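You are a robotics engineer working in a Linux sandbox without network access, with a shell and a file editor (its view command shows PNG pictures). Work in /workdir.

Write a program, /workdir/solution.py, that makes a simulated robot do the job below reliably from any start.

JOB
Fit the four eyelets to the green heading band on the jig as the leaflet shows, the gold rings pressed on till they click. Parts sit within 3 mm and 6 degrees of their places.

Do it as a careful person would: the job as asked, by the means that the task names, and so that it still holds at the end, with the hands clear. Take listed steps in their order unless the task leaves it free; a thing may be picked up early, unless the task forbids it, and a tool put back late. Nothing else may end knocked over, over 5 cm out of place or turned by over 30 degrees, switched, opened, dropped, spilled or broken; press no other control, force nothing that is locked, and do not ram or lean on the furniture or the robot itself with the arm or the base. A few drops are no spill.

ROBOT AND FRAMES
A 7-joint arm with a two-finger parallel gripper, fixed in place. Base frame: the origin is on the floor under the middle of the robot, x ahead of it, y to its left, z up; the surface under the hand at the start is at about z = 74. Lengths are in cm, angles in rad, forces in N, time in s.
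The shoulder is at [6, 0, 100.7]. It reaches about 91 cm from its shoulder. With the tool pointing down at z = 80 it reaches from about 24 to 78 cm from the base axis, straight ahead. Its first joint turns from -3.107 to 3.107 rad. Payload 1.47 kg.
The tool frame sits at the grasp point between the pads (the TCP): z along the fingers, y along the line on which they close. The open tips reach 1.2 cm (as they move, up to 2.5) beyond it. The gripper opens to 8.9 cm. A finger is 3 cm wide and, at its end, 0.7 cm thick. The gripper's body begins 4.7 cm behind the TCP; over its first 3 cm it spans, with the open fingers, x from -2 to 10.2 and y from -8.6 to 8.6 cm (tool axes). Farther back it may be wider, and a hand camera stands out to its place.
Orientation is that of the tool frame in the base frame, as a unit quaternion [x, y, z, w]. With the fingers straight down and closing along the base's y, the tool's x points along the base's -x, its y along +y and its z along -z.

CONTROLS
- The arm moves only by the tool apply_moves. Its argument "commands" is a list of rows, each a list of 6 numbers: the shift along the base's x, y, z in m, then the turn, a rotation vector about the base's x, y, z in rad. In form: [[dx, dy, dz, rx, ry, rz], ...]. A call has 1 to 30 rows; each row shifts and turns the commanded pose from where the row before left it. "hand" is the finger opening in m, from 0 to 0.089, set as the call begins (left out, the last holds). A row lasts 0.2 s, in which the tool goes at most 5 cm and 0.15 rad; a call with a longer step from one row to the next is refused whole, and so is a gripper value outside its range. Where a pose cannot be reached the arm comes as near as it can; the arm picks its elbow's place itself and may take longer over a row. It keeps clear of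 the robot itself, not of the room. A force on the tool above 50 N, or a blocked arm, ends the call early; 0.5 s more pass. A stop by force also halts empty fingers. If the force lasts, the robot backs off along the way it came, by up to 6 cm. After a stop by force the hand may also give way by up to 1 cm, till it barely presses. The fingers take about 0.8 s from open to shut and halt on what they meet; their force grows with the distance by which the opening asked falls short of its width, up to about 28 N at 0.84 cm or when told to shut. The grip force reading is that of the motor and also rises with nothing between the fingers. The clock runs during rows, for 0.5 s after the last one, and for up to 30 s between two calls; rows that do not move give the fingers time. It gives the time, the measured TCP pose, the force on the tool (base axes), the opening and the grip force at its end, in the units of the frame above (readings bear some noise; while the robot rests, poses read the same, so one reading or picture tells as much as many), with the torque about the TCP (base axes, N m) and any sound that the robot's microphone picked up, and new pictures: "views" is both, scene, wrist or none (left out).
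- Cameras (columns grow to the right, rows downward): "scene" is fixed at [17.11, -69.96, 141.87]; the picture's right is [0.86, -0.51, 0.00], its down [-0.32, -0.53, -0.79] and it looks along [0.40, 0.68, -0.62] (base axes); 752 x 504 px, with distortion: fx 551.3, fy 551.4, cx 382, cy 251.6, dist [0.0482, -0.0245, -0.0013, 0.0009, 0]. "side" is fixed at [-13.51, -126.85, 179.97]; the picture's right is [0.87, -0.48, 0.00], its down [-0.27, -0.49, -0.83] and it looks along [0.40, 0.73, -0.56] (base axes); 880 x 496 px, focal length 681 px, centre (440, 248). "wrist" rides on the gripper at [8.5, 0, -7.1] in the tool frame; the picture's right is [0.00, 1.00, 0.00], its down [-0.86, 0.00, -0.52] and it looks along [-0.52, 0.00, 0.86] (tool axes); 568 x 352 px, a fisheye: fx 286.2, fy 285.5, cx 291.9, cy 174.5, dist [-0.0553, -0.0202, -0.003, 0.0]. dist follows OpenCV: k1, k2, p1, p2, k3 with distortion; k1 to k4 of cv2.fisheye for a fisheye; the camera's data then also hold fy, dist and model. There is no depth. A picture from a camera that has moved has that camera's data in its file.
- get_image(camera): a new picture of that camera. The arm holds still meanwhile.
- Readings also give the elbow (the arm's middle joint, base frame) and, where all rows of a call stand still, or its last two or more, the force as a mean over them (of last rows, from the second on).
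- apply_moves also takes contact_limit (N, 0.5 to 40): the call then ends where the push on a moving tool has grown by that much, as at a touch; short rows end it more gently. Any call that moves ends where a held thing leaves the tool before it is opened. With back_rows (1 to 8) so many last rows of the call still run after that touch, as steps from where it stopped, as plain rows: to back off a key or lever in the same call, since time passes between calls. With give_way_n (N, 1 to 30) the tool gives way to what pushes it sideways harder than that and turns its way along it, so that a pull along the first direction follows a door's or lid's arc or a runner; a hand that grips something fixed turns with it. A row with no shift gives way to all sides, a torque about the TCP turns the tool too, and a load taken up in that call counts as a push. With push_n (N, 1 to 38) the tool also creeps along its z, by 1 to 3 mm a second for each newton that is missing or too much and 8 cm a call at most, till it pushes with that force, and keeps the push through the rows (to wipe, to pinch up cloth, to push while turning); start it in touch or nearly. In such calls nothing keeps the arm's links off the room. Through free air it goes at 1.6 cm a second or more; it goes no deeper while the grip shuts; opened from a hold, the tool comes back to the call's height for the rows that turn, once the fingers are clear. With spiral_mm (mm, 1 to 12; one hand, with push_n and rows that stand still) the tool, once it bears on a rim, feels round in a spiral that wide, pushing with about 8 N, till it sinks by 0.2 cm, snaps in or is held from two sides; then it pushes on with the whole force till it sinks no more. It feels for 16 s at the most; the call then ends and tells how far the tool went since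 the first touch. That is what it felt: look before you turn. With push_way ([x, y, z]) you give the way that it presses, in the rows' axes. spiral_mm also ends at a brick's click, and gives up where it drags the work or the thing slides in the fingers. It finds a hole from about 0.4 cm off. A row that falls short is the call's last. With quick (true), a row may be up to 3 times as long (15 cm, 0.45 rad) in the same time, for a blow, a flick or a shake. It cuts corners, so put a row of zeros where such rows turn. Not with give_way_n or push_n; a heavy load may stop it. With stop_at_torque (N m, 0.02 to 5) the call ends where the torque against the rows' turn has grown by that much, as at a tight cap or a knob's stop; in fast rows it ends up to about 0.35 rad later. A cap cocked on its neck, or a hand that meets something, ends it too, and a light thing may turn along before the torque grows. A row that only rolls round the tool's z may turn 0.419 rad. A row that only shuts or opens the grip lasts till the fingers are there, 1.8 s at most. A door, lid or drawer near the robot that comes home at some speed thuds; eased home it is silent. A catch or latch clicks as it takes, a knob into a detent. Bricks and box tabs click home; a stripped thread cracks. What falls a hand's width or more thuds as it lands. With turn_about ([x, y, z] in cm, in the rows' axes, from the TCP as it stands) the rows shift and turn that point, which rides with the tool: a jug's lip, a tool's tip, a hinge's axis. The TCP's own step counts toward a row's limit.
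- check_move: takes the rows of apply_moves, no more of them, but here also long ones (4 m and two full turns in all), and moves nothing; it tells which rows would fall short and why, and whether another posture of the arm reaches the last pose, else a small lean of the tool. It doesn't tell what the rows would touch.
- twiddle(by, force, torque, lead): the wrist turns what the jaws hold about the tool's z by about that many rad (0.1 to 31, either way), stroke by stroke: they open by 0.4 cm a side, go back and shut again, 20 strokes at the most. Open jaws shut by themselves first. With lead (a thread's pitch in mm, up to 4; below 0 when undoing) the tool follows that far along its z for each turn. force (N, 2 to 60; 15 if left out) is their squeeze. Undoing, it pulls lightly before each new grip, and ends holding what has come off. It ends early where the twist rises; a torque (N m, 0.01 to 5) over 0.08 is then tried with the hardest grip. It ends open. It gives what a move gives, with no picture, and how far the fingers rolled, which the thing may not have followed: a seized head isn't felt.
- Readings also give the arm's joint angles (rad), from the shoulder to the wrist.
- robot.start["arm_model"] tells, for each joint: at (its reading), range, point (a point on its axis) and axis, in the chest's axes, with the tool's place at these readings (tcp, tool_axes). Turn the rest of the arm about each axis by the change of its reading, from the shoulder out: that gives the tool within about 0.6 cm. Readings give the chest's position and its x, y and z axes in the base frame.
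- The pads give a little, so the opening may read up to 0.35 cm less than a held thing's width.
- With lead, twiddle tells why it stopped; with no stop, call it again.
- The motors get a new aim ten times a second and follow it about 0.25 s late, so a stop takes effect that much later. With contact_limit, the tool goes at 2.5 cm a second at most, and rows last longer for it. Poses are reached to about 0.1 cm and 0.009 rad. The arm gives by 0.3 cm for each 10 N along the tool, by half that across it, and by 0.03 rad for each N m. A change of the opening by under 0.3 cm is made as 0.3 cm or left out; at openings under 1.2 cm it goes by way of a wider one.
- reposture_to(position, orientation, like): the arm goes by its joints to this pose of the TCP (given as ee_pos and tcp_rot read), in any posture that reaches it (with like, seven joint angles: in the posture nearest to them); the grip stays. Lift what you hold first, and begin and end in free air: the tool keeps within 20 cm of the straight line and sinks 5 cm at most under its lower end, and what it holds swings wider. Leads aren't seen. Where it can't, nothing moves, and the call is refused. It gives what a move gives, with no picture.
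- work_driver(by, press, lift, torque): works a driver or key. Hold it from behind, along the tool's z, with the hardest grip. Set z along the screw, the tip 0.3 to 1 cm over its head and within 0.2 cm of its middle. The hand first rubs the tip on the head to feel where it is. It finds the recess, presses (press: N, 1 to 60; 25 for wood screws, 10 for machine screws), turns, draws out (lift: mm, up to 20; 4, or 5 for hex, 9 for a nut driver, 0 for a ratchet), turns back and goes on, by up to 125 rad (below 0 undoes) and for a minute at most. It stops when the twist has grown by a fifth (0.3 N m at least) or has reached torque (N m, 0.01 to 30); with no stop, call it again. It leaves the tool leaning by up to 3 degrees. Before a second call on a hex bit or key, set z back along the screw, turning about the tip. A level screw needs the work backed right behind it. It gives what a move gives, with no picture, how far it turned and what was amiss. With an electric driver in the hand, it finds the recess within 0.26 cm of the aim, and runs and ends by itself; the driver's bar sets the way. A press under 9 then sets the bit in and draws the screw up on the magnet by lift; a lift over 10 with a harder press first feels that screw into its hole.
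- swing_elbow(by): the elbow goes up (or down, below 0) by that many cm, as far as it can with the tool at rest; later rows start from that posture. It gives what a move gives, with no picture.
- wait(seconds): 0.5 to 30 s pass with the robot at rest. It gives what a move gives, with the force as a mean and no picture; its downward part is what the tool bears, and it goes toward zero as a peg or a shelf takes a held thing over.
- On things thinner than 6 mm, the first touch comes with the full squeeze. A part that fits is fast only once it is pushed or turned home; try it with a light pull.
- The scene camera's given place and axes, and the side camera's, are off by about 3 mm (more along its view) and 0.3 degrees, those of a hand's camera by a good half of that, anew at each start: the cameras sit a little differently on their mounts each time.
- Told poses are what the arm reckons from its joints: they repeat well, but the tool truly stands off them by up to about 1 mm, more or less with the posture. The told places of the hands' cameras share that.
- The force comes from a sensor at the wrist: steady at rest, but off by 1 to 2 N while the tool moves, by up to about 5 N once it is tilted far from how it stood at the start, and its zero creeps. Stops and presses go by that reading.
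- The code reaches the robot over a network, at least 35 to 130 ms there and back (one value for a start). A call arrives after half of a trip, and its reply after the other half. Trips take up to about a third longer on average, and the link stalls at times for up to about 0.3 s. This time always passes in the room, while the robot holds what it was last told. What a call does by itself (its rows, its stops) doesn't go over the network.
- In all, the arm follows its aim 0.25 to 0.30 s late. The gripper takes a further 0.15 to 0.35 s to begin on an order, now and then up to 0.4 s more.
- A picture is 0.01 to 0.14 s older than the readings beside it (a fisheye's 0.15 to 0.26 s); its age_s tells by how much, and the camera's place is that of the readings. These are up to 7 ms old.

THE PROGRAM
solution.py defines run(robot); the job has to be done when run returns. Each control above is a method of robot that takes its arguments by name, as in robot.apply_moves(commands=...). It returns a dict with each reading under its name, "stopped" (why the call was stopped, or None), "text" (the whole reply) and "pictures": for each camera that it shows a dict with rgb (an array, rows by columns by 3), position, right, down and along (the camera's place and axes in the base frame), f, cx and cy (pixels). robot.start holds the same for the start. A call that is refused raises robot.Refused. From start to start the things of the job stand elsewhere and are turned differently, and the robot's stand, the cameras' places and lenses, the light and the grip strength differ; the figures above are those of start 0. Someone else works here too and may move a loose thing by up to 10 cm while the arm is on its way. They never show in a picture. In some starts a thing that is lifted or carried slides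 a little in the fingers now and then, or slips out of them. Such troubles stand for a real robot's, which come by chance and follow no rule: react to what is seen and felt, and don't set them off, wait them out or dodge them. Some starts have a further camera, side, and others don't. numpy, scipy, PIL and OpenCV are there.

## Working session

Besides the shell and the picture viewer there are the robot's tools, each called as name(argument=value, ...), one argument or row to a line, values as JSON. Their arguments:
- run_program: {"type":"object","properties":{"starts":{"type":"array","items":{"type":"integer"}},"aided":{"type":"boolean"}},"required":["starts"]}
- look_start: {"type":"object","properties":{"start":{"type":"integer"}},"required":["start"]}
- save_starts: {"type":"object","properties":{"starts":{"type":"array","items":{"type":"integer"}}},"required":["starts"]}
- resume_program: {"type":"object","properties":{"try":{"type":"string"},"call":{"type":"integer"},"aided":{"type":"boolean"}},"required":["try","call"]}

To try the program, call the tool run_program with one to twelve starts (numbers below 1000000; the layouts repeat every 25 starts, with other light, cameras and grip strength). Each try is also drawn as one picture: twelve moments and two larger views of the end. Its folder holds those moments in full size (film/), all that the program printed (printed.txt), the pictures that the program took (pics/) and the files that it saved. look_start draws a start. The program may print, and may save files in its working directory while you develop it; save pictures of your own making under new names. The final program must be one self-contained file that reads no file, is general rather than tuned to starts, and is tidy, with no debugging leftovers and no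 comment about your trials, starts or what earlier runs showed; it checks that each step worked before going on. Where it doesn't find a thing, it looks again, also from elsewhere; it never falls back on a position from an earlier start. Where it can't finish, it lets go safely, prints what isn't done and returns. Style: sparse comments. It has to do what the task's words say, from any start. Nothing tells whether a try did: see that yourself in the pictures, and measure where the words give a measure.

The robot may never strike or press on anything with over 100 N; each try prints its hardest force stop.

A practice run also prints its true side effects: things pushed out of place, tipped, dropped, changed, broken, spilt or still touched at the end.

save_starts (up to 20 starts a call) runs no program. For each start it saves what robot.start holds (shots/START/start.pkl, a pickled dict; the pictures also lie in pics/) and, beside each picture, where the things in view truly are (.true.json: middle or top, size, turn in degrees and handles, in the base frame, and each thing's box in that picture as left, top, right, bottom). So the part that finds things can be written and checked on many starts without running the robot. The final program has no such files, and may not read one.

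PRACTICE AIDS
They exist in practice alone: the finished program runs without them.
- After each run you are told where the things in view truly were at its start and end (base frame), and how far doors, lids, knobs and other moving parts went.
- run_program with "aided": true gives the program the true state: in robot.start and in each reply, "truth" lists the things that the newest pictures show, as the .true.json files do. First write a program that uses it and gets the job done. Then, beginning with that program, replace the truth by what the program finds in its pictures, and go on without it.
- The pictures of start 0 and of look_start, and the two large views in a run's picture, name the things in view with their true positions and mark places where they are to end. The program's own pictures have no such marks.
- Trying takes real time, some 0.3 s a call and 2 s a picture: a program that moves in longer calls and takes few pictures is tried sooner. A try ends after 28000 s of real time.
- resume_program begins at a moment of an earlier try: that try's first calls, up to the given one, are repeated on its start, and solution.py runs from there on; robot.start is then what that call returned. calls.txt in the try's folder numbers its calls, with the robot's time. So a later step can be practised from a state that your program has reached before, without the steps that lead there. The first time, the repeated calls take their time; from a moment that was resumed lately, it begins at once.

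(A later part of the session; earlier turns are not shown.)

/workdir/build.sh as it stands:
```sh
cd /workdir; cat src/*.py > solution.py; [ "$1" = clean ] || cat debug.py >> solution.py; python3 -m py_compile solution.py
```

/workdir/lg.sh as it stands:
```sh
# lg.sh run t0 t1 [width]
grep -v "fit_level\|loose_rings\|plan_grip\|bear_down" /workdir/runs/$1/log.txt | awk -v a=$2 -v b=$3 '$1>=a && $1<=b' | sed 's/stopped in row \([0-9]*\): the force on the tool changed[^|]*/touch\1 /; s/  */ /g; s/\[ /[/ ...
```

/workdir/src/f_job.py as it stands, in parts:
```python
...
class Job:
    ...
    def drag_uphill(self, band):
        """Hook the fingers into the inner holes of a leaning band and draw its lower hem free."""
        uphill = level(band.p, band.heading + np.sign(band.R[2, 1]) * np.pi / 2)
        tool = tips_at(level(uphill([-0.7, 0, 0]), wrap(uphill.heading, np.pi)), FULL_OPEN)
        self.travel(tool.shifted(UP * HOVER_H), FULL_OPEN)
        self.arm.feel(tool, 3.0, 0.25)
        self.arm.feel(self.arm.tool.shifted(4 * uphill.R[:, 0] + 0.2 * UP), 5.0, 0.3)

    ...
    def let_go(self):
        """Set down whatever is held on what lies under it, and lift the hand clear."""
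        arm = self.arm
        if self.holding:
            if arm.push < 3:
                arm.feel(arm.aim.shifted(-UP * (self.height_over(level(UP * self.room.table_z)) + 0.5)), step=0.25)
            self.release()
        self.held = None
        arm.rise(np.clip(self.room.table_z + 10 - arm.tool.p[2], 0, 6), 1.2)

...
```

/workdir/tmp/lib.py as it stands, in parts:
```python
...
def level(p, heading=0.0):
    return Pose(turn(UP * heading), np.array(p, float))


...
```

resume_program(
  try="033_start107",
  call=233,
  aided=true,
)

```text
start 107: the program ran to its end; ended at 561 s after 139 calls; force stops 0; side effects: none; picture: runs/038_start107/film.png
truly, at the start (base frame, cm): collar ring middle [77.3, 29.8, 74.7], turned -167.0 degrees; collar ring middle [42.6, 24.1, 74.7], turned 157.0 degrees; collar ring middle [35.5, 37.6, 74.7], turned -109.0 degrees; collar ring middle [62.9, 31.2, 75.5], turned 20.0 degrees; heading band middle [68.2, 0.0, 75.8], turned -90.0 degrees; face ring middle [54.6, -30.6, 75.3], turned -93.0 degrees; face ring middle [55.2, -39.5, 75.3], turned -90.0 degrees; face ring middle [63.9, -31.4, 75.3], turned -80.0 degrees; face ring middle [64.0, -38.0, 75.3], turned -89.0 degrees
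truly, at the end (base frame, cm): collar ring middle [55.3, -5.0, 76.2], turned 167.0 degrees; collar ring middle [55.3, 15.0, 76.2], turned 160.0 degrees; collar ring middle [55.2, -15.0, 76.2], turned 149.0 degrees; collar ring middle [55.2, 5.0, 76.2], turned 74.0 degrees; heading band middle [55.2, 0.0, 76.1], turned -90.0 degrees; face ring middle [54.6, -30.6, 75.3], turned -93.0 degrees; face ring middle [55.2, -39.5, 75.3], turned -90.0 degrees; face ring middle [63.9, -31.4, 75.3], turned -80.0 degrees; face ring middle [64.0, -38.0, 75.3], turned -89.0 degrees; eyelet leaflet middle [88.0, -0.9, 87.3], turned -105.0 degrees
397s drag_uphill; 397s the grip on a heading band failed; 434s drag_uphill; 434s a heading band slipped out of the fingers cpu 23
```

```bash
cd /workdir && sh lg.sh 038_start107 0 2000 190 | head -70
```

```text
 348.9 let_go -> None 
 362.8 inspect -> {'band muddle': [-15.0, -5.0, 5.0, 15.0]} 
 375.6 GRIP heading band HOLES [54.43 0. 77.28] t35 true ([54.5, -0.1, 77.3], 34) hold P[0. -0. 1.03] ax[0. 0.37 -0.93] h3.14
 380.4 feel P[54.31 0. 77.79] ax[0.22 0. -0.98] h-1.55 3.00 0.20 -> touch11 | [54.29, 0.01, 78.12] F[-0.5, -1.0, 0.6] w7.04 g0.6 
 383.1 set_opening 5.25 -> None | [54.3, 0.05, 78.53] F[-0.1, -0.6, 0.7] w5.28 g1.0 
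 384.5 set_opening 7.00 -> None | [54.3, 0.05, 78.52] F[-0.2, -0.8, -0.2] w6.96 g0.1 
 393.3 feel P[53.83 -0. 78.37] ax[0. 0. -1.] h0.02 3.00 0.25 -> None | [53.9, 0.08, 78.42] F[0.2, -0.2, 0.0] w8.88 g0.2 
 396.9 feel P[57.9 0.15 78.62] ax[-0. -0. -1.] h0.02 5.00 0.30 -> None | [57.96, 0.15, 78.74] F[0.2, -0.4, -0.5] w8.84 g0.1 
 396.9 drag_uphill P[54.53 0.01 77.13] ax[-0.57 -0.01 0.82] h1.59 -> None 
 396.9 move_band RAISED Mishap('the grip on a heading band failed')
 396.9 advance RAISED Mishap('the grip on a heading band failed')
 398.8 let_go -> None 
 404.5 inspect -> {'band muddle': [5.0], 'band': [-15.0, -5.0, 15.0]} 
 415.1 GRIP heading band HOLES [55.2 0.07 76.56] t13 true ([55.2, 0.0, 76.6], 12) hold P[0. 0. 2.11] ax[0. -0. -1.] h-0.00
 420.1 feel P[54.77 0.07 78.03] ax[0.22 0. -0.98] h1.57 3.00 0.20 -> touch12 | [54.74, 0.03, 78.13] F[-0.4, -0.4, 0.3] w7.28 g0.1 
 422.8 set_opening 5.55 -> None | [54.7, 0.04, 78.7] F[-2.1, -1.0, 2.3] w5.64 g2.1 
 422.8 check_hold RAISED Mishap('a heading band slipped out of the fingers')
 431.5 feel P[54.53 0.07 77.62] ax[0. 0. -1.] h-0.00 3.00 0.25 -> touch14 | [54.5, 0.09, 78.16] F[-0.2, -0.3, 0.8] w8.88 g0.8 
 433.6 feel P[58.5 0.09 78.36] ax[0. 0. -1.] h-0.00 5.00 0.30 -> touch8 | [55.9, 0.09, 78.13] F[-0.8, -0.1, 0.3] w8.88 g0.4 
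 433.6 drag_uphill P[55.23 0.07 76.38] ax[-0.22 -0. 0.98] h1.57 -> None 
 433.6 move_band RAISED Mishap('a heading band slipped out of the fingers')
 433.6 advance RAISED Mishap('a heading band slipped out of the fingers')
 434.7 feel P[55.9 0.09 75.88] ax[-0.01 0. -1.] h0.01 {'step': 0.25} -> touch3 | [55.83, 0.07, 78.13] F[-0.5, -0.3, 0.5] w8.88 g0.6 
 436.1 set_opening 7.30 -> None | [55.88, 0.42, 78.51] F[-5.7, 3.7, 8.5] w7.48 g5.9 
 437.2 STOP/HEARD stopped in row 3: the held thing left the tool; the commanded pose is now the measured one | [55.94, 0.28, 81.06] F[0.2, -0.3, -0.6] w7.28 g0.1 
 438.6 let_go -> None 
 446.7 inspect -> {'band muddle': [5.0, 15.0], 'band': [-15.0, -5.0]} 
 457.4 GRIP heading band HOLES [55.89 -0. 76.77] t17 true ([55.9, -0.1, 76.8], 17) hold P[-0. 0. 1.89] ax[-0. 0.07 -1.] h-0.00
 463.7 feel P[56.25 -0.02 78.02] ax[-0.22 0.01 -0.98] h1.53 3.00 0.20 -> None | [56.21, -0.12, 78.06] F[0.2, -0.1, -0.2] w7.28 g0.0 
 466.9 set_opening 5.56 -> None | [56.24, -0.11, 78.5] F[0.1, -0.3, -0.4] w6.0 g13.7 
 466.9 check_hold {'resting': True} -> [V26wr, 0.04] P[0.12 -0.01 1.95] ax[-0. 0.07 -1.] h0.00 w6.0 last F(P[55.82 0.03 76.6] ax[0.29 -0.02 0.96] h1.53 HOLES v[0.03 -0.01 0. 0. 0.] q0.75 a0.
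 471.6 check_hold -> [V27wr, 0.04] P[0.1 -0.01 1.95] ax[0. 0.07 -1.] h0.00 w6.0 last F(P[68.1 0.04 78.78] ax[0. 0. 1.] h1.57 HOLES v[-0.02 -0. 0. -0.01 -0.] q0.83 a0.78)
 477.0 feel P[68.05 -0. 75.43] ax[0.07 0. -1.] h1.57 {'step': 0.25} -> touch12 | [68.05, -0.02, 77.56] F[-0.1, -0.7, -0.3] w6.0 g13.7 
 478.5 set_opening 7.31 -> None | [68.05, -0.03, 77.55] F[-0.1, -0.6, -0.3] w7.32 g0.1 
 480.3 let_go -> None 
 480.3 move_band {'onto_collars': False} -> None 
 480.3 advance -> False 
 486.3 inspect -> {'peg': [5.0], 'collar': [-15.0, -5.0, 15.0]} 
 488.7 measure_ring collar ring [V31wr] [63. 5.6 75.2] -> F(P[62.84 6.25 73.82] ax[0. -0. 1.] h0.00 COLLAR v[-0.01 -0. -0.02 0. 0. 0.] q0.79 a0.85) 
 491.4 measure_ring collar ring [V31wr, V32wr] [62.84 6.25 74.32] -> F(P[62.88 6.27 73.94] ax[-0. -0. 1.] h-0.00 COLLAR v[-0.02 0. -0.03 0. -0. -0.] q0.82 a0.80) 
 496.1 measure_ring collar ring [V31wr, V32wr, V33wr] [62.88 6.27 74.44] -> F(P[62.89 6.26 73.95] ax[-0. -0. 1.] h0.00 COLLAR v[-0.01 -0. -0.01 0. -0. 0.] q0.82 a0.81) 
 496.1 approach_ring -> [collar ring, P[62.89 6.26 73.95] ax[-0. -0. 1.] h-0.06, P[62.36 6.3 77.32] ax[0.56 -0.04 -0.83] h-0.06] 
 496.1 GRIP collar ring COLLAR [62.89 6.26 74.63] t0 true ([63.0, 6.2, 74.7], 0) hold P[-1.46 0. 3.08] ax[0.56 0. -0.83] h0.00
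 505.0 feel P[62.36 6.3 77.32] ax[0.56 -0.04 -0.83] h-0.06 3.00 0.20 -> None | [62.35, 6.26, 77.28] F[-0.7, -1.8, 0.0] w4.24 g0.0 
 506.4 set_opening 0 -> None | [62.35, 6.26, 77.3] F[-0.7, -1.8, 0.0] w3.0 g27.9 
 506.4 check_hold {'resting': True} -> [V34wr, 0.08] P[-1.41 -0.07 3.06] ax[0.57 0. -0.82] h-0.00 w3.0 last F(P[62.92 6.29 73.98] ax[0. 0. 1.] h-0.06 COLLAR v[0.04 -0.07 0. -0. -0.] q0.60 a0
 511.6 check_hold -> [V35wr, 0.04] P[-1.43 -0.05 3.06] ax[0.57 0. -0.82] h0.00 w3.0 last F(P[50.93 4.58 78.77] ax[0. -0. 1.] h0.11 COLLAR v[-0.02 0.02 -0. -0. 0.] q0.70 a0.65)
 518.2 feel P[54.57 4.96 78.53] ax[0.57 0.06 -0.82] h0.10 -> touch13 | [54.62, 4.94, 78.84] F[-0.8, -1.5, 0.2] w3.0 g28.3 
 520.6 set_opening 4.30 -> None | [54.62, 4.94, 78.94] F[-0.7, -1.5, 0.0] w4.32 g0.0 
 520.6 put_onto P[55.16 5.09 75.5] ax[0. 0. 1.] h0.10 1.05 0.25 PEG -> None h=0.11 J[0.267, 0.323, -0.211, 2.62, -0.187, -0.407, 0.173]
 520.6 advance -> False 
 526.6 inspect -> {'collar': [-15.0, -5.0, 5.0, 15.0]} 
 538.6 GRIP heading band HOLES [68.84 0.04 75.77] t0 true ([68.9, 0.0, 75.8], 0) hold P[-0. 0. 1.71] ax[0. -0. -1.] h-0.00
 545.9 feel P[68.83 0.04 76.89] ax[0. 0. -1.] h1.56 3.00 0.20 -> None | [68.84, 0.09, 76.94] F[-0.2, -0.6, -0.5] w7.28 g0.0 
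 549.1 set_opening 5.55 -> None | [68.8, 0.09, 77.36] F[-0.2, -0.7, -0.5] w6.0 g13.3 
 549.1 check_hold {'resting': True} -> [V42wr, 0.05] P[-0.05 0.05 1.77] ax[0. -0. -1.] h0.01 w6.0 last F(P[68.85 0.04 75.59] ax[-0. -0. 1.] h1.55 HOLES v[0. 0.05 0. -0. 0.] q0.92 a0.60)
 554.2 check_hold -> [V43wr, 0.06] P[-0.02 0.01 1.77] ax[-0. -0. -1.] h0.00 w6.0 last F(P[55.16 0.11 79.22] ax[-0. -0.01 1.] h1.57 HOLES v[0.03 -0.04 0. 0. -0.] q0.82 a0.68)
 559.5 feel P[55.15 0.11 77.36] ax[-0. -0. -1.] h1.58 -> touch13 | [55.2, 0.13, 77.64] F[0.0, -1.0, -1.0] w6.0 g13.7 
 560.9 set_opening 7.30 -> None | [55.19, 0.13, 77.64] F[-0.2, -0.9, -0.5] w7.32 g0.1 
 560.9 put_onto P[55.16 0.09 75.89] ax[0. 0. 1.] h1.57 0.97 0.35 -> None h=-0.02 J[-0.389, 0.407, 0.394, 2.154, -0.264, 0.623, -1.388]
 560.9 move_band {'onto_collars': True} -> None 
 560.9 advance -> False 
```

View /workdir/runs/038_start107/film.png

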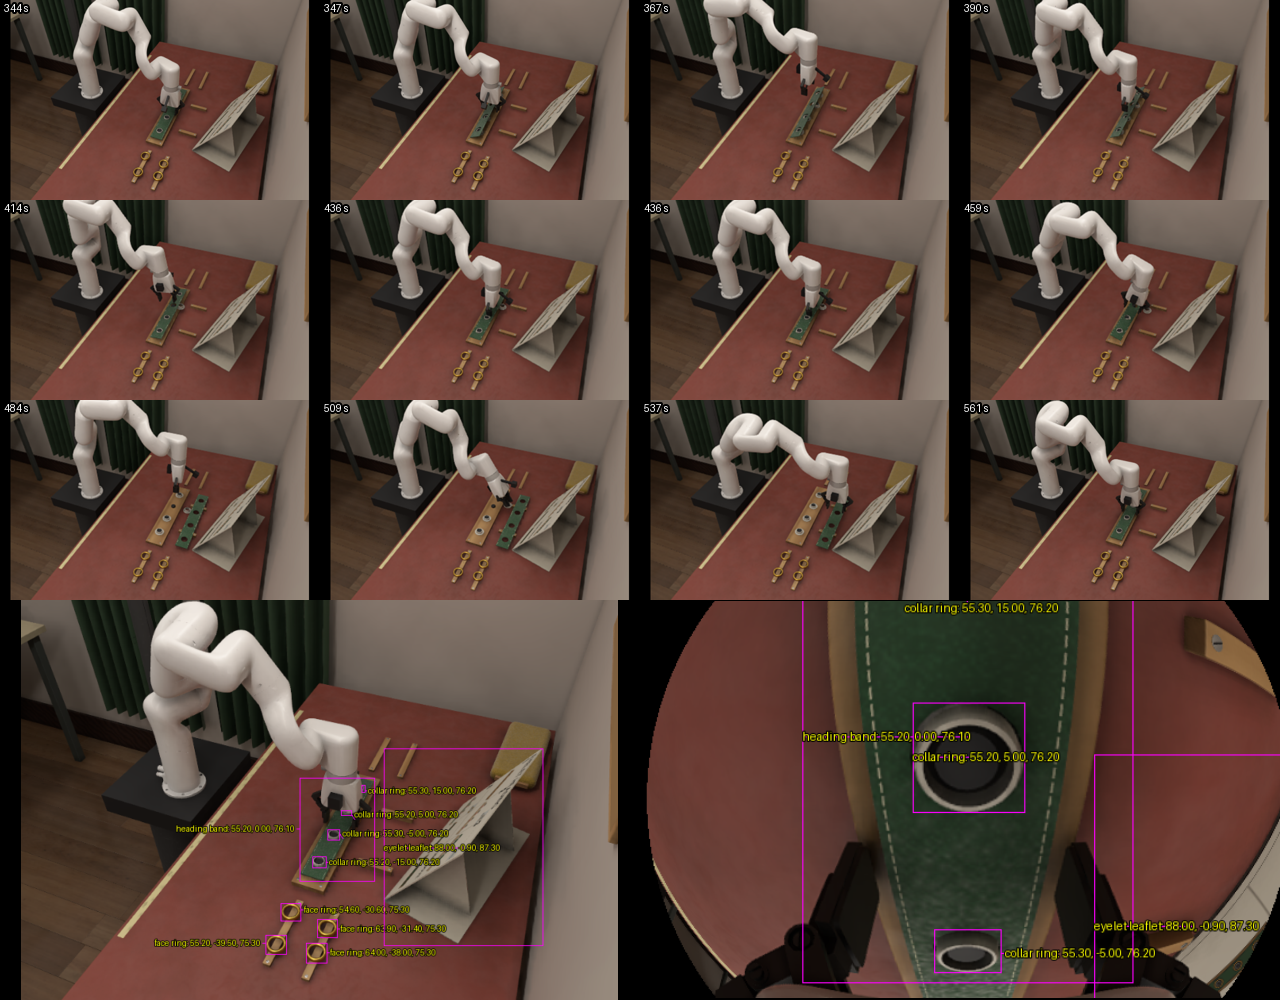

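```bash
cd /workdir && python3 - <<'E'
p='src/f_job.py'; s=open(p).read()
s=s.replace('''        uphill = level(band.p, band.heading''','''        self.held = None
        uphill = level(band.p, band.heading''')
open(p,'w').write(s)
E
sh build.sh
```

```text
(no output)
```

run_program(
  starts=[101,103,104,106,108,109,111,112,113,114],
  aided=true,
)

```text
start 101: the program ran to its end; ended at 475 s after 333 calls; force stops 0; side effects: none; picture: runs/039_start101/film.png
truly, at the start (base frame, cm): collar ring middle [45.9, 19.7, 74.7], turned -178.0 degrees; collar ring middle [63.8, 18.6, 75.6], turned 99.0 degrees; collar ring middle [68.9, 35.4, 74.7], turned -123.0 degrees; collar ring middle [88.6, 16.6, 74.7], turned 77.0 degrees; heading band middle [68.2, -10.0, 75.8], turned -90.0 degrees; face ring middle [55.2, -41.5, 75.3], turned -90.0 degrees; face ring middle [54.5, -50.7, 75.3], turned -91.0 degrees; face ring middle [64.3, -40.8, 75.3], turned -94.0 degrees; face ring middle [64.2, -49.8, 75.3], turned -96.0 degrees
truly, at the end (base frame, cm): collar ring middle [55.2, -15.0, 76.2], turned 140.0 degrees; collar ring middle [55.2, -25.0, 76.2], turned 53.0 degrees; collar ring middle [55.2, -5.0, 76.2], turned -159.0 degrees; collar ring middle [55.2, 5.0, 76.2], turned 73.0 degrees; heading band middle [55.2, -10.0, 76.1], turned -90.0 degrees; face ring middle [55.2, 5.0, 76.7], turned -14.0 degrees; face ring middle [55.2, -25.0, 76.7], turned -32.0 degrees; face ring middle [55.2, -15.0, 76.7], turned -45.0 degrees; face ring middle [55.2, -5.0, 76.7], turned -41.0 degrees; eyelet leaflet middle [87.4, -21.0, 87.3], turned -95.0 degrees
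All four eyelets are fitted and have clicked.
snap21; snap21; snap26; snap16 cpu 31

start 103: the program ran to its end; ended at 462 s after 329 calls; force stops 1, the hardest at 50 N; side effects: none; picture: runs/039_start103/film.png
truly, at the start (base frame, cm): collar ring middle [37.4, 8.1, 74.7], turned 81.0 degrees; collar ring middle [72.9, 32.1, 74.7], turned 45.0 degrees; collar ring middle [65.5, 21.7, 75.5], turned -141.0 degrees; collar ring middle [54.5, 29.8, 75.6], turned -141.0 degrees; heading band middle [68.2, -10.0, 75.8], turned -90.0 degrees; face ring middle [54.9, -41.9, 75.3], turned -84.0 degrees; face ring middle [55.2, -49.5, 75.3], turned -90.0 degrees; face ring middle [64.3, -40.6, 75.3], turned -90.0 degrees; face ring middle [63.8, -47.9, 75.3], turned -91.0 degrees
truly, at the end (base frame, cm): collar ring middle [55.2, -15.0, 76.2], turned 55.0 degrees; collar ring middle [55.2, -5.0, 76.2], turned 12.0 degrees; collar ring middle [55.2, 5.0, 76.2], turned -148.0 degrees; collar ring middle [55.1, -25.0, 76.2], turned 158.0 degrees; heading band middle [55.2, -9.9, 76.1], turned -90.0 degrees; face ring middle [55.2, 5.0, 76.7], turned -17.0 degrees; face ring middle [55.1, -25.0, 76.7], turned -54.0 degrees; face ring middle [55.2, -5.0, 76.7], turned -31.0 degrees; face ring middle [55.2, -15.0, 76.7], turned -40.0 degrees; eyelet leaflet middle [88.3, -3.6, 87.3], turned -78.0 degrees
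All four eyelets are fitted and have clicked.
snap23; snap24; snap26; snap27 cpu 31

start 104: the program ran to its end; ended at 488 s after 327 calls; force stops 0; side effects: none; picture: runs/039_start104/film.png
truly, at the start (base frame, cm): collar ring middle [61.6, 49.1, 74.7], turned 48.0 degrees; collar ring middle [45.8, 32.8, 74.7], turned 20.0 degrees; collar ring middle [45.5, 15.1, 74.7], turned -50.0 degrees; collar ring middle [80.4, 37.6, 74.7], turned -55.0 degrees; heading band middle [68.2, 0.0, 75.8], turned -90.0 degrees; face ring middle [55.2, -31.5, 75.3], turned -90.0 degrees; face ring middle [54.7, -38.7, 75.3], turned -92.0 degrees; face ring middle [64.2, -31.8, 75.3], turned -90.0 degrees; face ring middle [64.2, -39.8, 75.3], turned -90.0 degrees
truly, at the end (base frame, cm): collar ring middle [55.2, 15.0, 76.2], turned 57.0 degrees; collar ring middle [55.2, -15.0, 76.2], turned -35.0 degrees; collar ring middle [55.2, -5.0, 76.2], turned -79.0 degrees; collar ring middle [55.1, 5.0, 76.2], turned -73.0 degrees; heading band middle [55.3, 0.0, 76.1], turned -90.0 degrees; face ring middle [55.2, 15.0, 76.7], turned 0.0 degrees; face ring middle [55.1, 5.0, 76.7], turned -9.0 degrees; face ring middle [55.2, -15.0, 76.7], turned -35.0 degrees; face ring middle [55.2, -5.0, 76.7], turned -26.0 degrees; eyelet leaflet middle [88.4, 5.2, 87.3], turned -79.0 degrees
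All four eyelets are fitted and have clicked.
147s SLIP; snap29; 320s stopped in row 7: the force on the tool chang; snap21; snap16; 424s SLIP; snap20 cpu 35

start 106: the program ran to its end; ended at 466 s after 317 calls; force stops 0; side effects: none; picture: runs/039_start106/film.png
truly, at the start (base frame, cm): collar ring middle [47.6, 25.6, 74.7], turned 60.0 degrees; collar ring middle [44.2, 35.8, 74.7], turned 81.0 degrees; collar ring middle [70.3, 26.4, 74.7], turned -40.0 degrees; collar ring middle [72.2, 35.1, 74.7], turned -129.0 degrees; heading band middle [68.2, 0.0, 75.8], turned -90.0 degrees; face ring middle [55.2, -32.3, 75.3], turned -84.0 degrees; face ring middle [55.2, -39.5, 75.3], turned -90.0 degrees; face ring middle [63.9, -31.9, 75.3], turned -99.0 degrees; face ring middle [64.0, -39.6, 75.3], turned -96.0 degrees
truly, at the end (base frame, cm): collar ring middle [55.1, -15.0, 76.2], turned 12.0 degrees; collar ring middle [55.2, -5.0, 76.2], turned 35.0 degrees; collar ring middle [55.2, 15.0, 76.2], turned -46.0 degrees; collar ring middle [55.2, 5.0, 76.2], turned -153.0 degrees; heading band middle [55.3, 0.0, 76.1], turned -90.0 degrees; face ring middle [55.2, 15.0, 76.7], turned 4.0 degrees; face ring middle [55.2, 5.0, 76.7], turned -17.0 degrees; face ring middle [55.1, -15.0, 76.7], turned -57.0 degrees; face ring middle [55.2, -5.0, 76.7], turned -25.0 degrees; eyelet leaflet middle [88.7, -9.2, 87.3], turned -87.0 degrees
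All four eyelets are fitted and have clicked.
snap20; snap18; snap24; snap21 cpu 31

start 108: the program ran to its end; ended at 492 s after 326 calls; force stops 0; side effects: none; picture: runs/039_start108/film.png
truly, at the start (base frame, cm): collar ring middle [53.9, 37.5, 75.4], turned 149.0 degrees; collar ring middle [56.4, 52.0, 75.5], turned 127.0 degrees; collar ring middle [72.7, 35.0, 74.7], turned 78.0 degrees; collar ring middle [59.9, 62.1, 74.7], turned 33.0 degrees; heading band middle [68.2, 10.0, 75.8], turned -90.0 degrees; face ring middle [55.2, -21.5, 75.3], turned -90.0 degrees; face ring middle [55.1, -30.1, 75.3], turned -96.0 degrees; face ring middle [64.3, -20.4, 75.3], turned -96.0 degrees; face ring middle [63.8, -30.6, 75.3], turned -89.0 degrees
truly, at the end (base frame, cm): collar ring middle [55.1, 5.0, 76.2], turned 139.0 degrees; collar ring middle [55.2, 25.0, 76.2], turned 111.0 degrees; collar ring middle [55.2, 15.0, 76.2], turned 66.0 degrees; collar ring middle [55.1, -5.0, 76.2], turned -21.0 degrees; heading band middle [55.2, 10.0, 76.1], turned -90.0 degrees; face ring middle [55.2, 15.0, 76.7], turned 2.0 degrees; face ring middle [55.1, 5.0, 76.7], turned -20.0 degrees; face ring middle [55.2, 25.0, 76.7], turned -1.0 degrees; face ring middle [55.1, -5.0, 76.7], turned -36.0 degrees; eyelet leaflet middle [89.7, 7.0, 87.3], turned -80.0 degrees
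All four eyelets are fitted and have clicked.
snap16; snap19; snap26; snap18 cpu 33

start 109: the program ran to its end; ended at 518 s after 359 calls; force stops 0; side effects: none; picture: runs/039_start109/film.png
truly, at the start (base frame, cm): collar ring middle [75.2, 34.4, 74.7], turned 36.0 degrees; collar ring middle [77.2, 25.8, 74.7], turned 97.0 degrees; collar ring middle [47.9, 2.4, 74.7], turned 162.0 degrees; collar ring middle [56.3, 25.4, 75.2], turned 15.0 degrees; heading band middle [68.2, 0.0, 75.8], turned -90.0 degrees; face ring middle [55.1, -33.0, 75.3], turned -93.0 degrees; face ring middle [55.2, -39.5, 75.3], turned -90.0 degrees; face ring middle [64.5, -33.2, 75.3], turned -94.0 degrees; face ring middle [64.2, -39.8, 75.3], turned -90.0 degrees
truly, at the end (base frame, cm): collar ring middle [55.2, -5.0, 76.2], turned 4.0 degrees; collar ring middle [55.2, 5.0, 76.2], turned 106.0 degrees; collar ring middle [55.1, 15.0, 76.2], turned 177.0 degrees; collar ring middle [55.2, -15.0, 76.2], turned -108.0 degrees; heading band middle [55.2, 0.1, 76.1], turned -90.0 degrees; face ring middle [55.1, 15.0, 76.7], turned -1.0 degrees; face ring middle [55.2, 5.0, 76.7], turned -14.0 degrees; face ring middle [55.2, -5.0, 76.7], turned -32.0 degrees; face ring middle [55.2, -15.0, 76.7], turned -43.0 degrees; eyelet leaflet middle [90.6, 0.8, 87.3], turned -90.0 degrees
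All four eyelets are fitted and have clicked.
74s SLIP; 207s SLIP; snap14; snap13; snap21; snap26 cpu 39

start 111: the program ran to its end; ended at 495 s after 333 calls; force stops 0; side effects: none; picture: runs/039_start111/film.png
truly, at the start (base frame, cm): collar ring middle [72.7, 41.5, 74.7], turned 170.0 degrees; collar ring middle [57.6, 45.1, 75.2], turned -31.0 degrees; collar ring middle [35.0, 11.8, 74.7], turned 5.0 degrees; collar ring middle [71.0, 26.7, 74.7], turned -175.0 degrees; heading band middle [68.2, 0.0, 75.8], turned -90.0 degrees; face ring middle [55.5, -31.6, 75.3], turned -91.0 degrees; face ring middle [55.0, -39.6, 75.3], turned -98.0 degrees; face ring middle [64.3, -32.8, 75.3], turned -84.0 degrees; face ring middle [64.2, -40.7, 75.3], turned -98.0 degrees
truly, at the end (base frame, cm): collar ring middle [55.2, 5.0, 76.2], turned 142.0 degrees; collar ring middle [55.2, -5.0, 76.2], turned -80.0 degrees; collar ring middle [55.1, -15.0, 76.2], turned -30.0 degrees; collar ring middle [55.2, 15.0, 76.2], turned 179.0 degrees; heading band middle [55.3, 0.0, 76.1], turned -90.0 degrees; face ring middle [55.2, 15.0, 76.7], turned -2.0 degrees; face ring middle [55.2, 5.0, 76.7], turned -40.0 degrees; face ring middle [55.2, -5.0, 76.7], turned -22.0 degrees; face ring middle [55.1, -15.0, 76.7], turned -48.0 degrees; eyelet leaflet middle [90.7, -1.5, 87.3], turned -94.0 degrees
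All four eyelets are fitted and have clicked.
snap22; snap26; snap12; snap23 cpu 32

start 112: the program ran to its end; ended at 467 s after 316 calls; force stops 0; side effects: none; picture: runs/039_start112/film.png
truly, at the start (base frame, cm): collar ring middle [55.4, 24.8, 74.7], turned -102.0 degrees; collar ring middle [48.0, 39.6, 74.7], turned 159.0 degrees; collar ring middle [47.0, 24.1, 74.7], turned -167.0 degrees; collar ring middle [67.4, 48.1, 74.7], turned -169.0 degrees; heading band middle [73.2, 0.0, 75.8], turned -90.0 degrees; face ring middle [60.5, -32.2, 75.3], turned -87.0 degrees; face ring middle [60.2, -39.5, 75.3], turned -90.0 degrees; face ring middle [69.7, -30.9, 75.3], turned -92.0 degrees; face ring middle [69.9, -39.4, 75.3], turned -92.0 degrees
truly, at the end (base frame, cm): collar ring middle [60.1, -5.0, 76.2], turned -52.0 degrees; collar ring middle [60.1, -15.0, 76.2], turned 100.0 degrees; collar ring middle [60.2, 5.0, 76.2], turned 170.0 degrees; collar ring middle [60.2, 15.0, 76.2], turned -179.0 degrees; heading band middle [60.2, 0.0, 76.1], turned -90.0 degrees; face ring middle [60.2, 15.0, 76.7], turned 0.0 degrees; face ring middle [60.2, 5.0, 76.7], turned -19.0 degrees; face ring middle [60.1, -5.0, 76.7], turned -42.0 degrees; face ring middle [60.1, -15.0, 76.7], turned -57.0 degrees; eyelet leaflet middle [94.7, 9.1, 87.3], turned -81.0 degrees
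All four eyelets are fitted and have clicked.
snap16; snap19; snap19; snap19 cpu 32

start 113: the program ran to its end; ended at 591 s after 399 calls; force stops 0; side effects: none; picture: runs/039_start113/film.png
truly, at the start (base frame, cm): collar ring middle [46.3, 34.1, 74.7], turned 29.0 degrees; collar ring middle [64.2, 41.6, 75.6], turned -158.0 degrees; collar ring middle [76.3, 36.6, 74.7], turned -108.0 degrees; collar ring middle [81.5, 17.7, 74.7], turned 128.0 degrees; heading band middle [68.2, 0.0, 75.8], turned -90.0 degrees; face ring middle [55.8, -33.2, 75.3], turned -92.0 degrees; face ring middle [55.4, -40.2, 75.3], turned -93.0 degrees; face ring middle [64.4, -31.0, 75.3], turned -93.0 degrees; face ring middle [64.3, -40.0, 75.3], turned -86.0 degrees
truly, at the end (base frame, cm): collar ring middle [55.2, -15.0, 76.2], turned -31.0 degrees; collar ring middle [55.2, 5.0, 76.2], turned 172.0 degrees; collar ring middle [55.1, -5.0, 76.2], turned -142.0 degrees; collar ring middle [55.2, 15.0, 76.2], turned -156.0 degrees; heading band middle [55.2, 0.0, 76.1], turned -90.0 degrees; face ring middle [55.2, 15.0, 76.7], turned -2.0 degrees; face ring middle [55.1, -5.0, 76.7], turned -31.0 degrees; face ring middle [55.2, 5.0, 76.7], turned -19.0 degrees; face ring middle [55.2, -15.0, 76.7], turned -107.0 degrees; eyelet leaflet middle [91.4, -10.8, 87.3], turned -83.0 degrees
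All four eyelets are fitted and have clicked.
118s SLIP; snap23; snap18; 412s SLIP; 436s the grip on a gold ring failed; 474s SLIP; snap17; snap22 cpu 43

start 114: the program ran to its end; ended at 506 s after 331 calls; force stops 2, the hardest at 50 N; side effects: none; picture: runs/039_start114/film.png
truly, at the start (base frame, cm): collar ring middle [60.4, 53.4, 74.7], turned -160.0 degrees; collar ring middle [70.9, 31.8, 74.7], turned 163.0 degrees; collar ring middle [42.1, 40.0, 74.7], turned -67.0 degrees; collar ring middle [54.4, 38.7, 75.6], turned 96.0 degrees; heading band middle [68.2, 5.0, 75.8], turned -90.0 degrees; face ring middle [55.1, -26.1, 75.3], turned -91.0 degrees; face ring middle [56.0, -34.8, 75.3], turned -92.0 degrees; face ring middle [64.3, -27.7, 75.3], turned -89.0 degrees; face ring middle [64.0, -34.4, 75.3], turned -85.0 degrees
truly, at the end (base frame, cm): collar ring middle [55.2, 10.0, 76.2], turned 168.0 degrees; collar ring middle [55.2, 20.0, 76.2], turned 159.0 degrees; collar ring middle [55.2, -10.0, 76.2], turned -136.0 degrees; collar ring middle [55.2, 0.0, 76.2], turned 46.0 degrees; heading band middle [55.1, 4.9, 76.1], turned -90.0 degrees; face ring middle [55.2, 20.0, 76.7], turned 0.0 degrees; face ring middle [55.2, 10.0, 76.7], turned -26.0 degrees; face ring middle [55.2, 0.0, 76.7], turned -24.0 degrees; face ring middle [55.2, -10.0, 76.7], turned -26.0 degrees; eyelet leaflet middle [87.6, -1.4, 87.3], turned -87.0 degrees
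All four eyelets are fitted and have clicked.
snap19; snap17; snap23; snap26 cpu 40
```

```bash
cd /workdir && for r in 039_start103 039_start114; do echo == $r; grep -n "STOP/HEARD stopped" runs/$r/log.txt | cut -c1-220; for n in $(grep -n "STOP/HEARD stopped" runs/$r/log.txt | cut -d: -f1); do sed -n "$((n-12)),$((n+4))p" runs/$r/log.txt | sed 's/  */ /g; s/P\[[^|]*->//; s/stopped in row \([0-9]*\): the force on the tool[^|]*/stop\1 /' | cut -c1-150; echo; done; done
```

```text
== 039_start103
278: 398.3    STOP/HEARD stopped in row 2: the force on the tool passed its limit at 50 N (the readings are from after the stop); the commanded pose is now the measured one | [55.02, -15.04, 79.54] F[-2.6, -0.1, 7.9] w1.
 383.2 inspect -> {'gold': [-5.0, 5.0, 15.0], 'band': [-15.0]} 
 388.4 feel  stop7 | [55.14, -15.08, 79.68] F[-0.1, -0.1, 0.5] w1.23 g0.1 
 389.4 bear_down  None | [55.15, -15.08, 79.67] F[0.2, -0.3, 3.3] w1.23 g0.0 
 390.4 bear_down  None | [55.16, -15.08, 79.66] F[-1.3, 0.0, 6.8] w1.23 g0.0 
 391.5 bear_down  None | [55.15, -15.07, 79.65] F[-1.4, 0.1, 10.0] w1.23 g0.1 
 392.5 bear_down  None | [55.14, -15.09, 79.65] F[-1.8, 1.1, 14.6] w1.23 g1.1 
 393.5 bear_down  None | [55.15, -15.08, 79.64] F[-2.0, 0.8, 17.7] w1.23 g0.1 
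 394.5 bear_down  None | [55.16, -15.09, 79.64] F[-2.0, 0.6, 20.5] w1.23 g0.3 
 395.4 bear_down  None | [55.15, -15.08, 79.63] F[-2.2, 0.6, 23.5] w1.23 g0.3 
 396.4 bear_down  None | [55.12, -15.08, 79.6] F[-1.1, -0.1, 25.7] w1.23 g0.1 
 397.4 STOP/HEARD None | [55.1, -15.09, 79.53] F[-2.1, 0.2, 28.1] w1.27 g0.6 snap
 397.4 bear_down  None | [55.1, -15.09, 79.53] F[-2.1, 0.2, 28.1] w1.27 g0.6 snap
 398.3 STOP/HEARD stop2 | [55.02, -15.04, 79.54] F[-2.6, -0.1, 7.9] w1.23 g0.5 
 399.7 press_home -5.00 0.00 1.30 -> True 
 399.7 advance -> False 
 401.3 fit_level GOLD [V84wr] [0. 0. 0.] 0.00
 401.3 fit_level RIM [V84wr] [ 0.02 0.01 -0. ] 0.96

== 039_start114
277: 435.5    STOP/HEARD stopped in row 2: the force on the tool passed its limit at 50 N (the readings are from after the stop); the commanded pose is now the measured one | [55.03, -0.07, 79.59] F[-0.7, -1.0, 1.3] w1.2
329: 497.3    STOP/HEARD stopped in row 2: the force on the tool passed its limit at 50 N (the readings are from after the stop); the commanded pose is now the measured one | [55.07, -10.08, 79.57] F[-1.1, -0.6, 2.7] w1.
 420.9 fit_level RIM [V86wr] [ 0.01 0.03 -0. ] 1.00
 420.9 fit_level GOLD [V86wr] [-0.11 0.04 -0. ] 0.72
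 420.9 fit_level RIM [V86wr] [-0.03 0.04 -0. ] 1.00
 420.9 inspect -> {'gold': [-5.0, 5.0, 15.0], 'band': [-15.0]} 
 426.3 feel  stop6 | [55.05, -0.04, 79.68] F[-0.1, -1.3, 0.3] w1.24 g0.1 
 427.7 bear_down  None | [55.07, -0.08, 79.66] F[0.2, -0.7, 2.8] w1.24 g0.2 
 429.0 bear_down  None | [55.07, -0.08, 79.65] F[-1.0, -1.5, 7.0] w1.24 g0.0 
 430.1 bear_down  None | [55.1, -0.09, 79.65] F[-1.0, -0.5, 9.6] w1.24 g0.0 
 431.2 bear_down  None | [55.1, -0.08, 79.64] F[-1.3, -0.5, 14.3] w1.24 g0.0 
 432.3 bear_down  None | [55.1, -0.07, 79.63] F[-2.1, -1.4, 17.5] w1.24 g0.1 
 433.4 bear_down  None | [55.14, -0.04, 79.65] F[-2.9, -0.3, 20.8] w1.24 g0.1 
 434.4 bear_down  None | [55.13, -0.04, 79.63] F[-2.2, -0.3, 23.1] w1.28 g0.5 
 435.5 STOP/HEARD stop2 | [55.03, -0.07, 79.59] F[-0.7, -1.0, 1.3] w1.24 g0.1 snap
 435.5 bear_down  stop2 | [55.03, -0.07, 79.59] F[-0.7, -1.0, 1.3] w1.24 g0.1 snap
 437.1 press_home -5.00 0.00 1.30 -> True 
 437.1 advance -> False 
 439.3 fit_level GOLD [V87wr] [0. 0. 0.] 0.00

 481.1 fit_level GOLD [V96wr] [-0.09 -0.07 -0. ] 0.80
 481.1 fit_level RIM [V96wr] [-0.07 -0.04 -0. ] 1.00
 481.1 inspect -> {'gold': [-15.0, -5.0, 5.0, 15.0]} 
 487.4 feel  stop7 | [55.12, -10.02, 79.68] F[-0.5, -0.8, 0.4] w1.28 g0.0 
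 488.5 bear_down  None | [55.07, -10.0, 79.68] F[0.2, -1.0, 3.1] w1.28 g0.1 
 489.6 bear_down  None | [55.04, -10.03, 79.67] F[-0.6, -0.9, 6.3] w1.28 g0.1 
 490.7 bear_down  None | [55.08, -10.04, 79.66] F[0.1, -0.8, 8.8] w1.28 g0.0 
 491.8 bear_down  None | [55.12, -10.02, 79.65] F[-1.3, -0.4, 12.6] w1.28 g0.0 
 492.9 bear_down  None | [55.13, -10.03, 79.65] F[-2.1, -0.1, 17.3] w1.28 g0.1 
 494.0 bear_down  None | [55.12, -10.03, 79.64] F[-2.7, -0.4, 20.6] w1.28 g0.0 
 495.1 bear_down  None | [55.13, -10.02, 79.63] F[-1.8, -0.8, 22.9] w1.28 g0.2 
 496.2 bear_down  None | [55.11, -10.03, 79.61] F[-1.6, -0.5, 25.6] w1.28 g0.7 
 497.3 STOP/HEARD stop2 | [55.07, -10.08, 79.57] F[-1.1, -0.6, 2.7] w1.28 g0.0 snap
 497.3 bear_down  stop2 | [55.07, -10.08, 79.57] F[-1.1, -0.6, 2.7] w1.28 g0.0 snap
 498.8 press_home -15.00 0.00 1.30 -> True 
 498.8 advance -> False 
 501.1 fit_level GOLD [V97wr] [-0.02 -0.02 -0. ] 0.78
```

```bash
cd /workdir && cat presses.py; python3 presses.py 039 | cut -c1-170
```

```text
import glob,re,sys,numpy as np
from collections import defaultdict
D=defaultdict(list)
for f in sorted(glob.glob(f'/workdir/runs/{sys.argv[1]}*/log.txt')):
    seq=[]
    for l in open(f):
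        if ' bear_down ' in l:
            g=re.search(r'F\[(.*), (.*), (.*)\] w(\S+)',l); seq.append((float(g[3]),float(g[4]),float(l.split()[0])))
        if 'press_home' in l and len(seq)>1:
            D[round(seq[0][1]/0.41)].append(f"{seq[-2][0]:.0f}:{seq[-1][1]-seq[0][1]:+.1f}"+('' if 'True' in l else 'X')+('~' if seq[-1][2]-seq[-2][2]>1.45 else '')); seq=[]
for k in sorted(D): print(round(k*0.41,1),' '.join(sorted(D[k])))
1.2 12:+0.0 13:+0.1 14:+0.0 16:+0.0 16:+0.0 16:+0.0 16:+0.0 17:+0.0 17:+0.0 18:+0.0 18:+0.0 18:+0.0 19:+0.0 19:+0.0 19:+0.0 19:+0.0 19:+0.0 20:+0.0 20:+0.0 21:+0.0 21:+0.
```

```bash
cd /workdir && sh lg.sh 039_start104 300 360 230; echo; sh lg.sh 039_start113 400 500 200
```

```text
 303.2 feel P[54.63 -38.67 76.73] ax[-0. 0. -1.] h-1.37 3.00 0.20 -> None | [54.68, -38.64, 76.69] F[0.2, 0.4, 0.6] w5.75 g0.0 
 306.4 set_opening 0 -> None | [54.66, -38.65, 76.99] F[0.4, 0.2, 0.4] w4.37 g27.4 
 306.4 check_hold {'resting': True} -> [V66wr, 0.10] P[0.05 0.05 2.13] ax[-0.03 0. -1.] h0.00 w4.37 last F(P[54.62 -38.71 74.86] ax[-0.01 0.02 1.] h-1.37 GOLD v[0.03 0.05 0. 0.03 -0.] q0.62 a0.42)
 313.7 check_hold -> [V67wr, 0.94] P[-0.55 0.05 1.68] ax[-0.12 0. -0.99] h0.00 w4.32 last F(P[53.64 4.8 79.69] ax[0.01 0. 1.] h0.09 GOLD v[0.08 -0.01 -0.01 -0.01 0.] q0.00 a0.15)
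 315.4 check_hold -> [V68wr, 1.17] P[-0.15 0.03 0.91] ax[0.02 0. -1.] h0.00 w4.32 last F(P[54.9 4.95 79.88] ax[0.1 0.01 1.] h0.10 GOLD v[0.09 -0.03 -0.27 -0.1 -0.] q0.54 a0.38)
 317.3 check_hold -> [V69wr, 0.09] P[-0.21 0.04 0.91] ax[0.04 0. -1.] h0.00 w4.32 last F(P[53.74 4.87 79.57] ax[0.02 0. 1.] h0.10 GOLD v[-0.06 0.02 -0. -0.01 -0.] q0.86 a0.46)
 319.8 put_onto RAISED Mishap("touch7 
 319.8 advance RAISED Mishap("touch7 
 320.9 feel P[55.08 5. 74.44] ax[0.03 0. -1.] h0.11 {'step': 0.25} -> touch3 | [55.1, 4.99, 78.71] F[0.4, 0.0, 0.8] w4.32 g26.3 
 323.9 set_opening 5.80 -> None | [55.08, 4.99, 78.8] F[0.6, 0.3, 0.4] w5.8 g0.1 
 325.8 let_go -> None 
 329.9 inspect -> {'gold': [5.0, 15.0], 'band': [-15.0, -5.0]} 
 335.7 feel P[55.16 4.98 79.15] ax[0. 0. -1.] h0.10 3 0.10 -> touch7 | [55.18, 5.02, 79.72] F[0.5, 0.2, 0.9] w1.31 g0.0 
 343.0 STOP/HEARD None | [55.22, 4.99, 79.59] F[-2.0, 0.2, 22.6] w1.31 g0.0 snap
 344.9 press_home 5.00 0.00 1.30 -> True 
 344.9 advance -> False 
 348.9 inspect -> {'gold': [5.0, 15.0], 'band': [-15.0, -5.0]} 
 352.4 measure_ring gold ring [V76wr] [63.8 -39.6 75.23] -> F(P[64.15 -39.76 74.88] ax[-0.12 -0.03 0.99] h-0.03 GOLD v[-0.1 -0.05 0.5 0.4 0.14 0.] q0.98 a0.83) 
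 355.8 measure_ring gold ring [V76wr, V77wr] [64.09 -39.78 75.38] -> F(P[64.13 -39.77 74.87] ax[-0. -0. 1.] h0.00 GOLD v[0. -0. 0. 0. -0. 0.] q0.85 a0.68) 
 355.8 approach_ring -> [gold ring, P[64.13 -39.77 74.87] ax[-0. -0. 1.] h-1.12, P[64.03 -39.56 77.15] ax[0.04 -0.09 -1.] h-1.12] 
 355.8 GRIP gold ring GOLD [64.13 -39.77 75.27] t0 true ([64.2, -39.8, 75.3], 0) hold P[0.01 0. 2.3] ax[0.1 -0. -1.] h-0.00

 403.9 feel P[64.16 -39.85 76.84] ax[0.04 -0.09 -1.] h-1.13 3.00 0.20 -> None | [64.14, -39.85, 76.87] F[0.2, 0.3, 0.7] w5.8 g0.1 
 406.8 set_opening 0 -> None | [64.18, -39.84, 77.14] F[0.2, 0.3, 0.7] w4.44 g27.6 
 406.8 check_hold {'resting': True} -> [V88wr, 0.10] P[0.01 0.08 2.31] ax[0.11 -0. -0.99] h0.00 w4.44 last F(P[64.21 -40.09 74.84] ax[0. -0.01 1.] h-1.13 GOLD v[0.01 0.08 -0. -0.01 0.] q0.64 a0.56)
 412.0 STOP/HEARD stopped in row 9: the held thing left the tool; the commanded pose is now the measured one | [56.56, -17.22, 81.63] F[0.2, 0.3, 0.7] w1.6 g2.5 
 412.0 put_onto RAISED Mishap('stopped in row 9: the held thing left the tool; the commanded pose is now the measured one')
 412.0 advance RAISED Mishap('stopped in row 9: the held thing left the tool; the commanded pose is now the measured one')
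 413.2 let_go -> None 
 417.4 inspect -> {'band': [-15.0, -5.0], 'gold': [5.0, 15.0]} 
 420.5 measure_ring gold ring [V92wr] [59. -23.2 75.17] -> F(P[58.82 -25.24 73.99] ax[-0. 0. 1.] h0.00 GOLD v[-0.1 0.02 -0.22 -0. -0. 0.] q0.97 a0.71) 
 425.0 measure_ring gold ring [V92wr, V93wr] [58.82 -25.24 74.49] -> F(P[58.79 -25.24 73.95] ax[-0. 0. 1.] h0.00 GOLD v[-0. 0.01 -0.02 -0. -0. 0.] q0.93 a0.67) 
 425.0 approach_ring -> [gold ring, P[58.79 -25.24 73.95] ax[-0. 0. 1.] h-1.67, P[58.82 -24.88 76.5] ax[-0.04 -0.39 -0.92] h-1.67] 
 425.0 GRIP gold ring GOLD [58.79 -25.24 74.35] t0 true ([58.8, -25.2, 74.4], 0) hold P[-0.66 0. 2.49] ax[0.39 0. -0.92] h0.00
 430.9 feel P[58.82 -24.88 76.21] ax[-0.04 -0.39 -0.92] h-1.67 3.00 0.20 -> touch11 | [58.81, -24.78, 76.5] F[0.7, -0.2, 0.9] w5.8 g0.0 
 433.9 set_opening 0 -> None | [59.05, -24.86, 77.56] F[-1.2, 1.6, 11.5] w0.0 g22.1 
 436.1 set_opening 5.80 -> None | [59.05, -24.84, 77.59] F[0.5, -0.1, 0.4] w5.75 g0.1 
 436.1 advance RAISED Mishap('the grip on a gold ring failed')
 438.1 let_go -> None 
 443.3 untwist -> None | [45.82, -18.6, 91.93] F[0.2, 0.2, 0.8] w5.75 g0.0 
 447.7 inspect -> {'band': [-15.0, -5.0], 'gold': [5.0, 15.0]} 
 450.8 measure_ring gold ring [V97wr] [59. -24.4 75.17] -> F(P[58.95 -26.2 73.97] ax[-0. 0. 1.] h0.00 GOLD v[-0.09 0.03 -0.21 -0. -0. 0.] q0.99 a0.77) 
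 456.4 measure_ring gold ring [V97wr, V98wr] [58.95 -26.2 74.47] -> F(P[58.98 -26.24 74.04] ax[-0. -0. 1.] h0.00 GOLD v[-0.02 -0. -0.04 0. -0. 0.] q0.94 a0.66) 
 456.4 approach_ring -> [gold ring, P[58.98 -26.24 74.04] ax[-0. -0. 1.] h1.11, P[58.78 -26.64 76.62] ax[0.21 0.43 -0.88] h1.11] 
 456.4 GRIP gold ring GOLD [58.98 -26.24 74.44] t0 true ([59.0, -26.2, 74.4], 0) hold P[-0.84 0. 2.48] ax[0.48 0. -0.88] h-0.00
 464.2 feel P[58.78 -26.64 76.34] ax[0.21 0.43 -0.88] h1.11 3.00 0.20 -> touch12 | [58.79, -26.66, 76.64] F[-0.3, 0.6, 1.7] w5.75 g0.2 
 467.4 set_opening 0 -> None | [58.76, -26.67, 76.94] F[-0.2, 0.8, 1.3] w4.35 g27.9 
 467.4 check_hold {'resting': True} -> [V99wr, 0.14] P[-0.96 -0.04 2.77] ax[0.52 0. -0.85] h-0.00 w4.35 last F(P[58.95 -26.23 74.04] ax[0.02 0.05 1.] h1.11 GOLD v[-0. -0.04 0. -0.05 -0.] q0.66 a0.31)
 474.0 STOP/HEARD stopped in row 15: the held thing left the tool; the commanded pose is now the measured one | [50.48, -4.6, 82.32] F[0.1, 0.9, 0.9] w0.0 g21.0 
 474.0 put_onto RAISED Mishap('stopped in row 15: the held thing left the tool; the commanded pose is now the measured one')
 474.0 advance RAISED Mishap('stopped in row 15: the held thing left the tool; the commanded pose is now the measured one')
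 475.3 let_go -> None 
 479.8 untwist -> None | [49.78, -4.45, 91.97] F[0.4, 0.3, 0.7] w0.0 g21.1 
 484.2 inspect -> {'gold': [5.0, 15.0], 'band': [-15.0, -5.0]} 
 486.1 measure_ring gold ring [V103wr] [48.6 -6.8 75.17] -> F(P[47.93 -6.66 73.92] ax[-0. -0. 1.] h0.00 GOLD v[-0.1 0.01 -0.17 0. -0. 0.] q0.88 a0.68) 
 488.7 measure_ring gold ring [V103wr, V104wr] [47.93 -6.66 74.42] -> F(P[48. -6.65 74.03] ax[-0. 0. 1.] h0.00 GOLD v[-0.14 0.01 -0.22 -0. -0. 0.] q0.72 a0.51) 
 488.7 approach_ring -> [gold ring, P[48. -6.65 74.03] ax[-0. 0. 1.] h0.02, P[48. -6.65 76.18] ax[0. -0. -1.] h0.02] 
 488.7 GRIP gold ring GOLD [48. -6.65 74.43] t0 true ([48.0, -6.6, 74.4], 0) hold P[0. 0. 2.15] ax[-0. -0. -1.] h-0.00
 494.4 feel P[48. -6.65 75.89] ax[0. -0. -1.] h0.02 3.00 0.20 -> touch12 | [47.99, -6.63, 76.16] F[0.1, 0.3, 1.1] w5.75 g0.0 
 497.6 set_opening 0 -> None | [47.98, -6.68, 76.49] F[0.5, 0.3, 0.9] w4.48 g27.4 
 497.6 check_hold {'resting': True} -> [V105wr, 0.09] P[0.05 0.02 2.46] ax[-0.03 -0. -1.] h-0.00 w4.48 last F(P[48.02 -6.7 74.03] ax[-0.03 -0. 1.] h0.02 GOLD v[0.02 0.02 0. 0.03 -0.] q0.61 a0.42)
```

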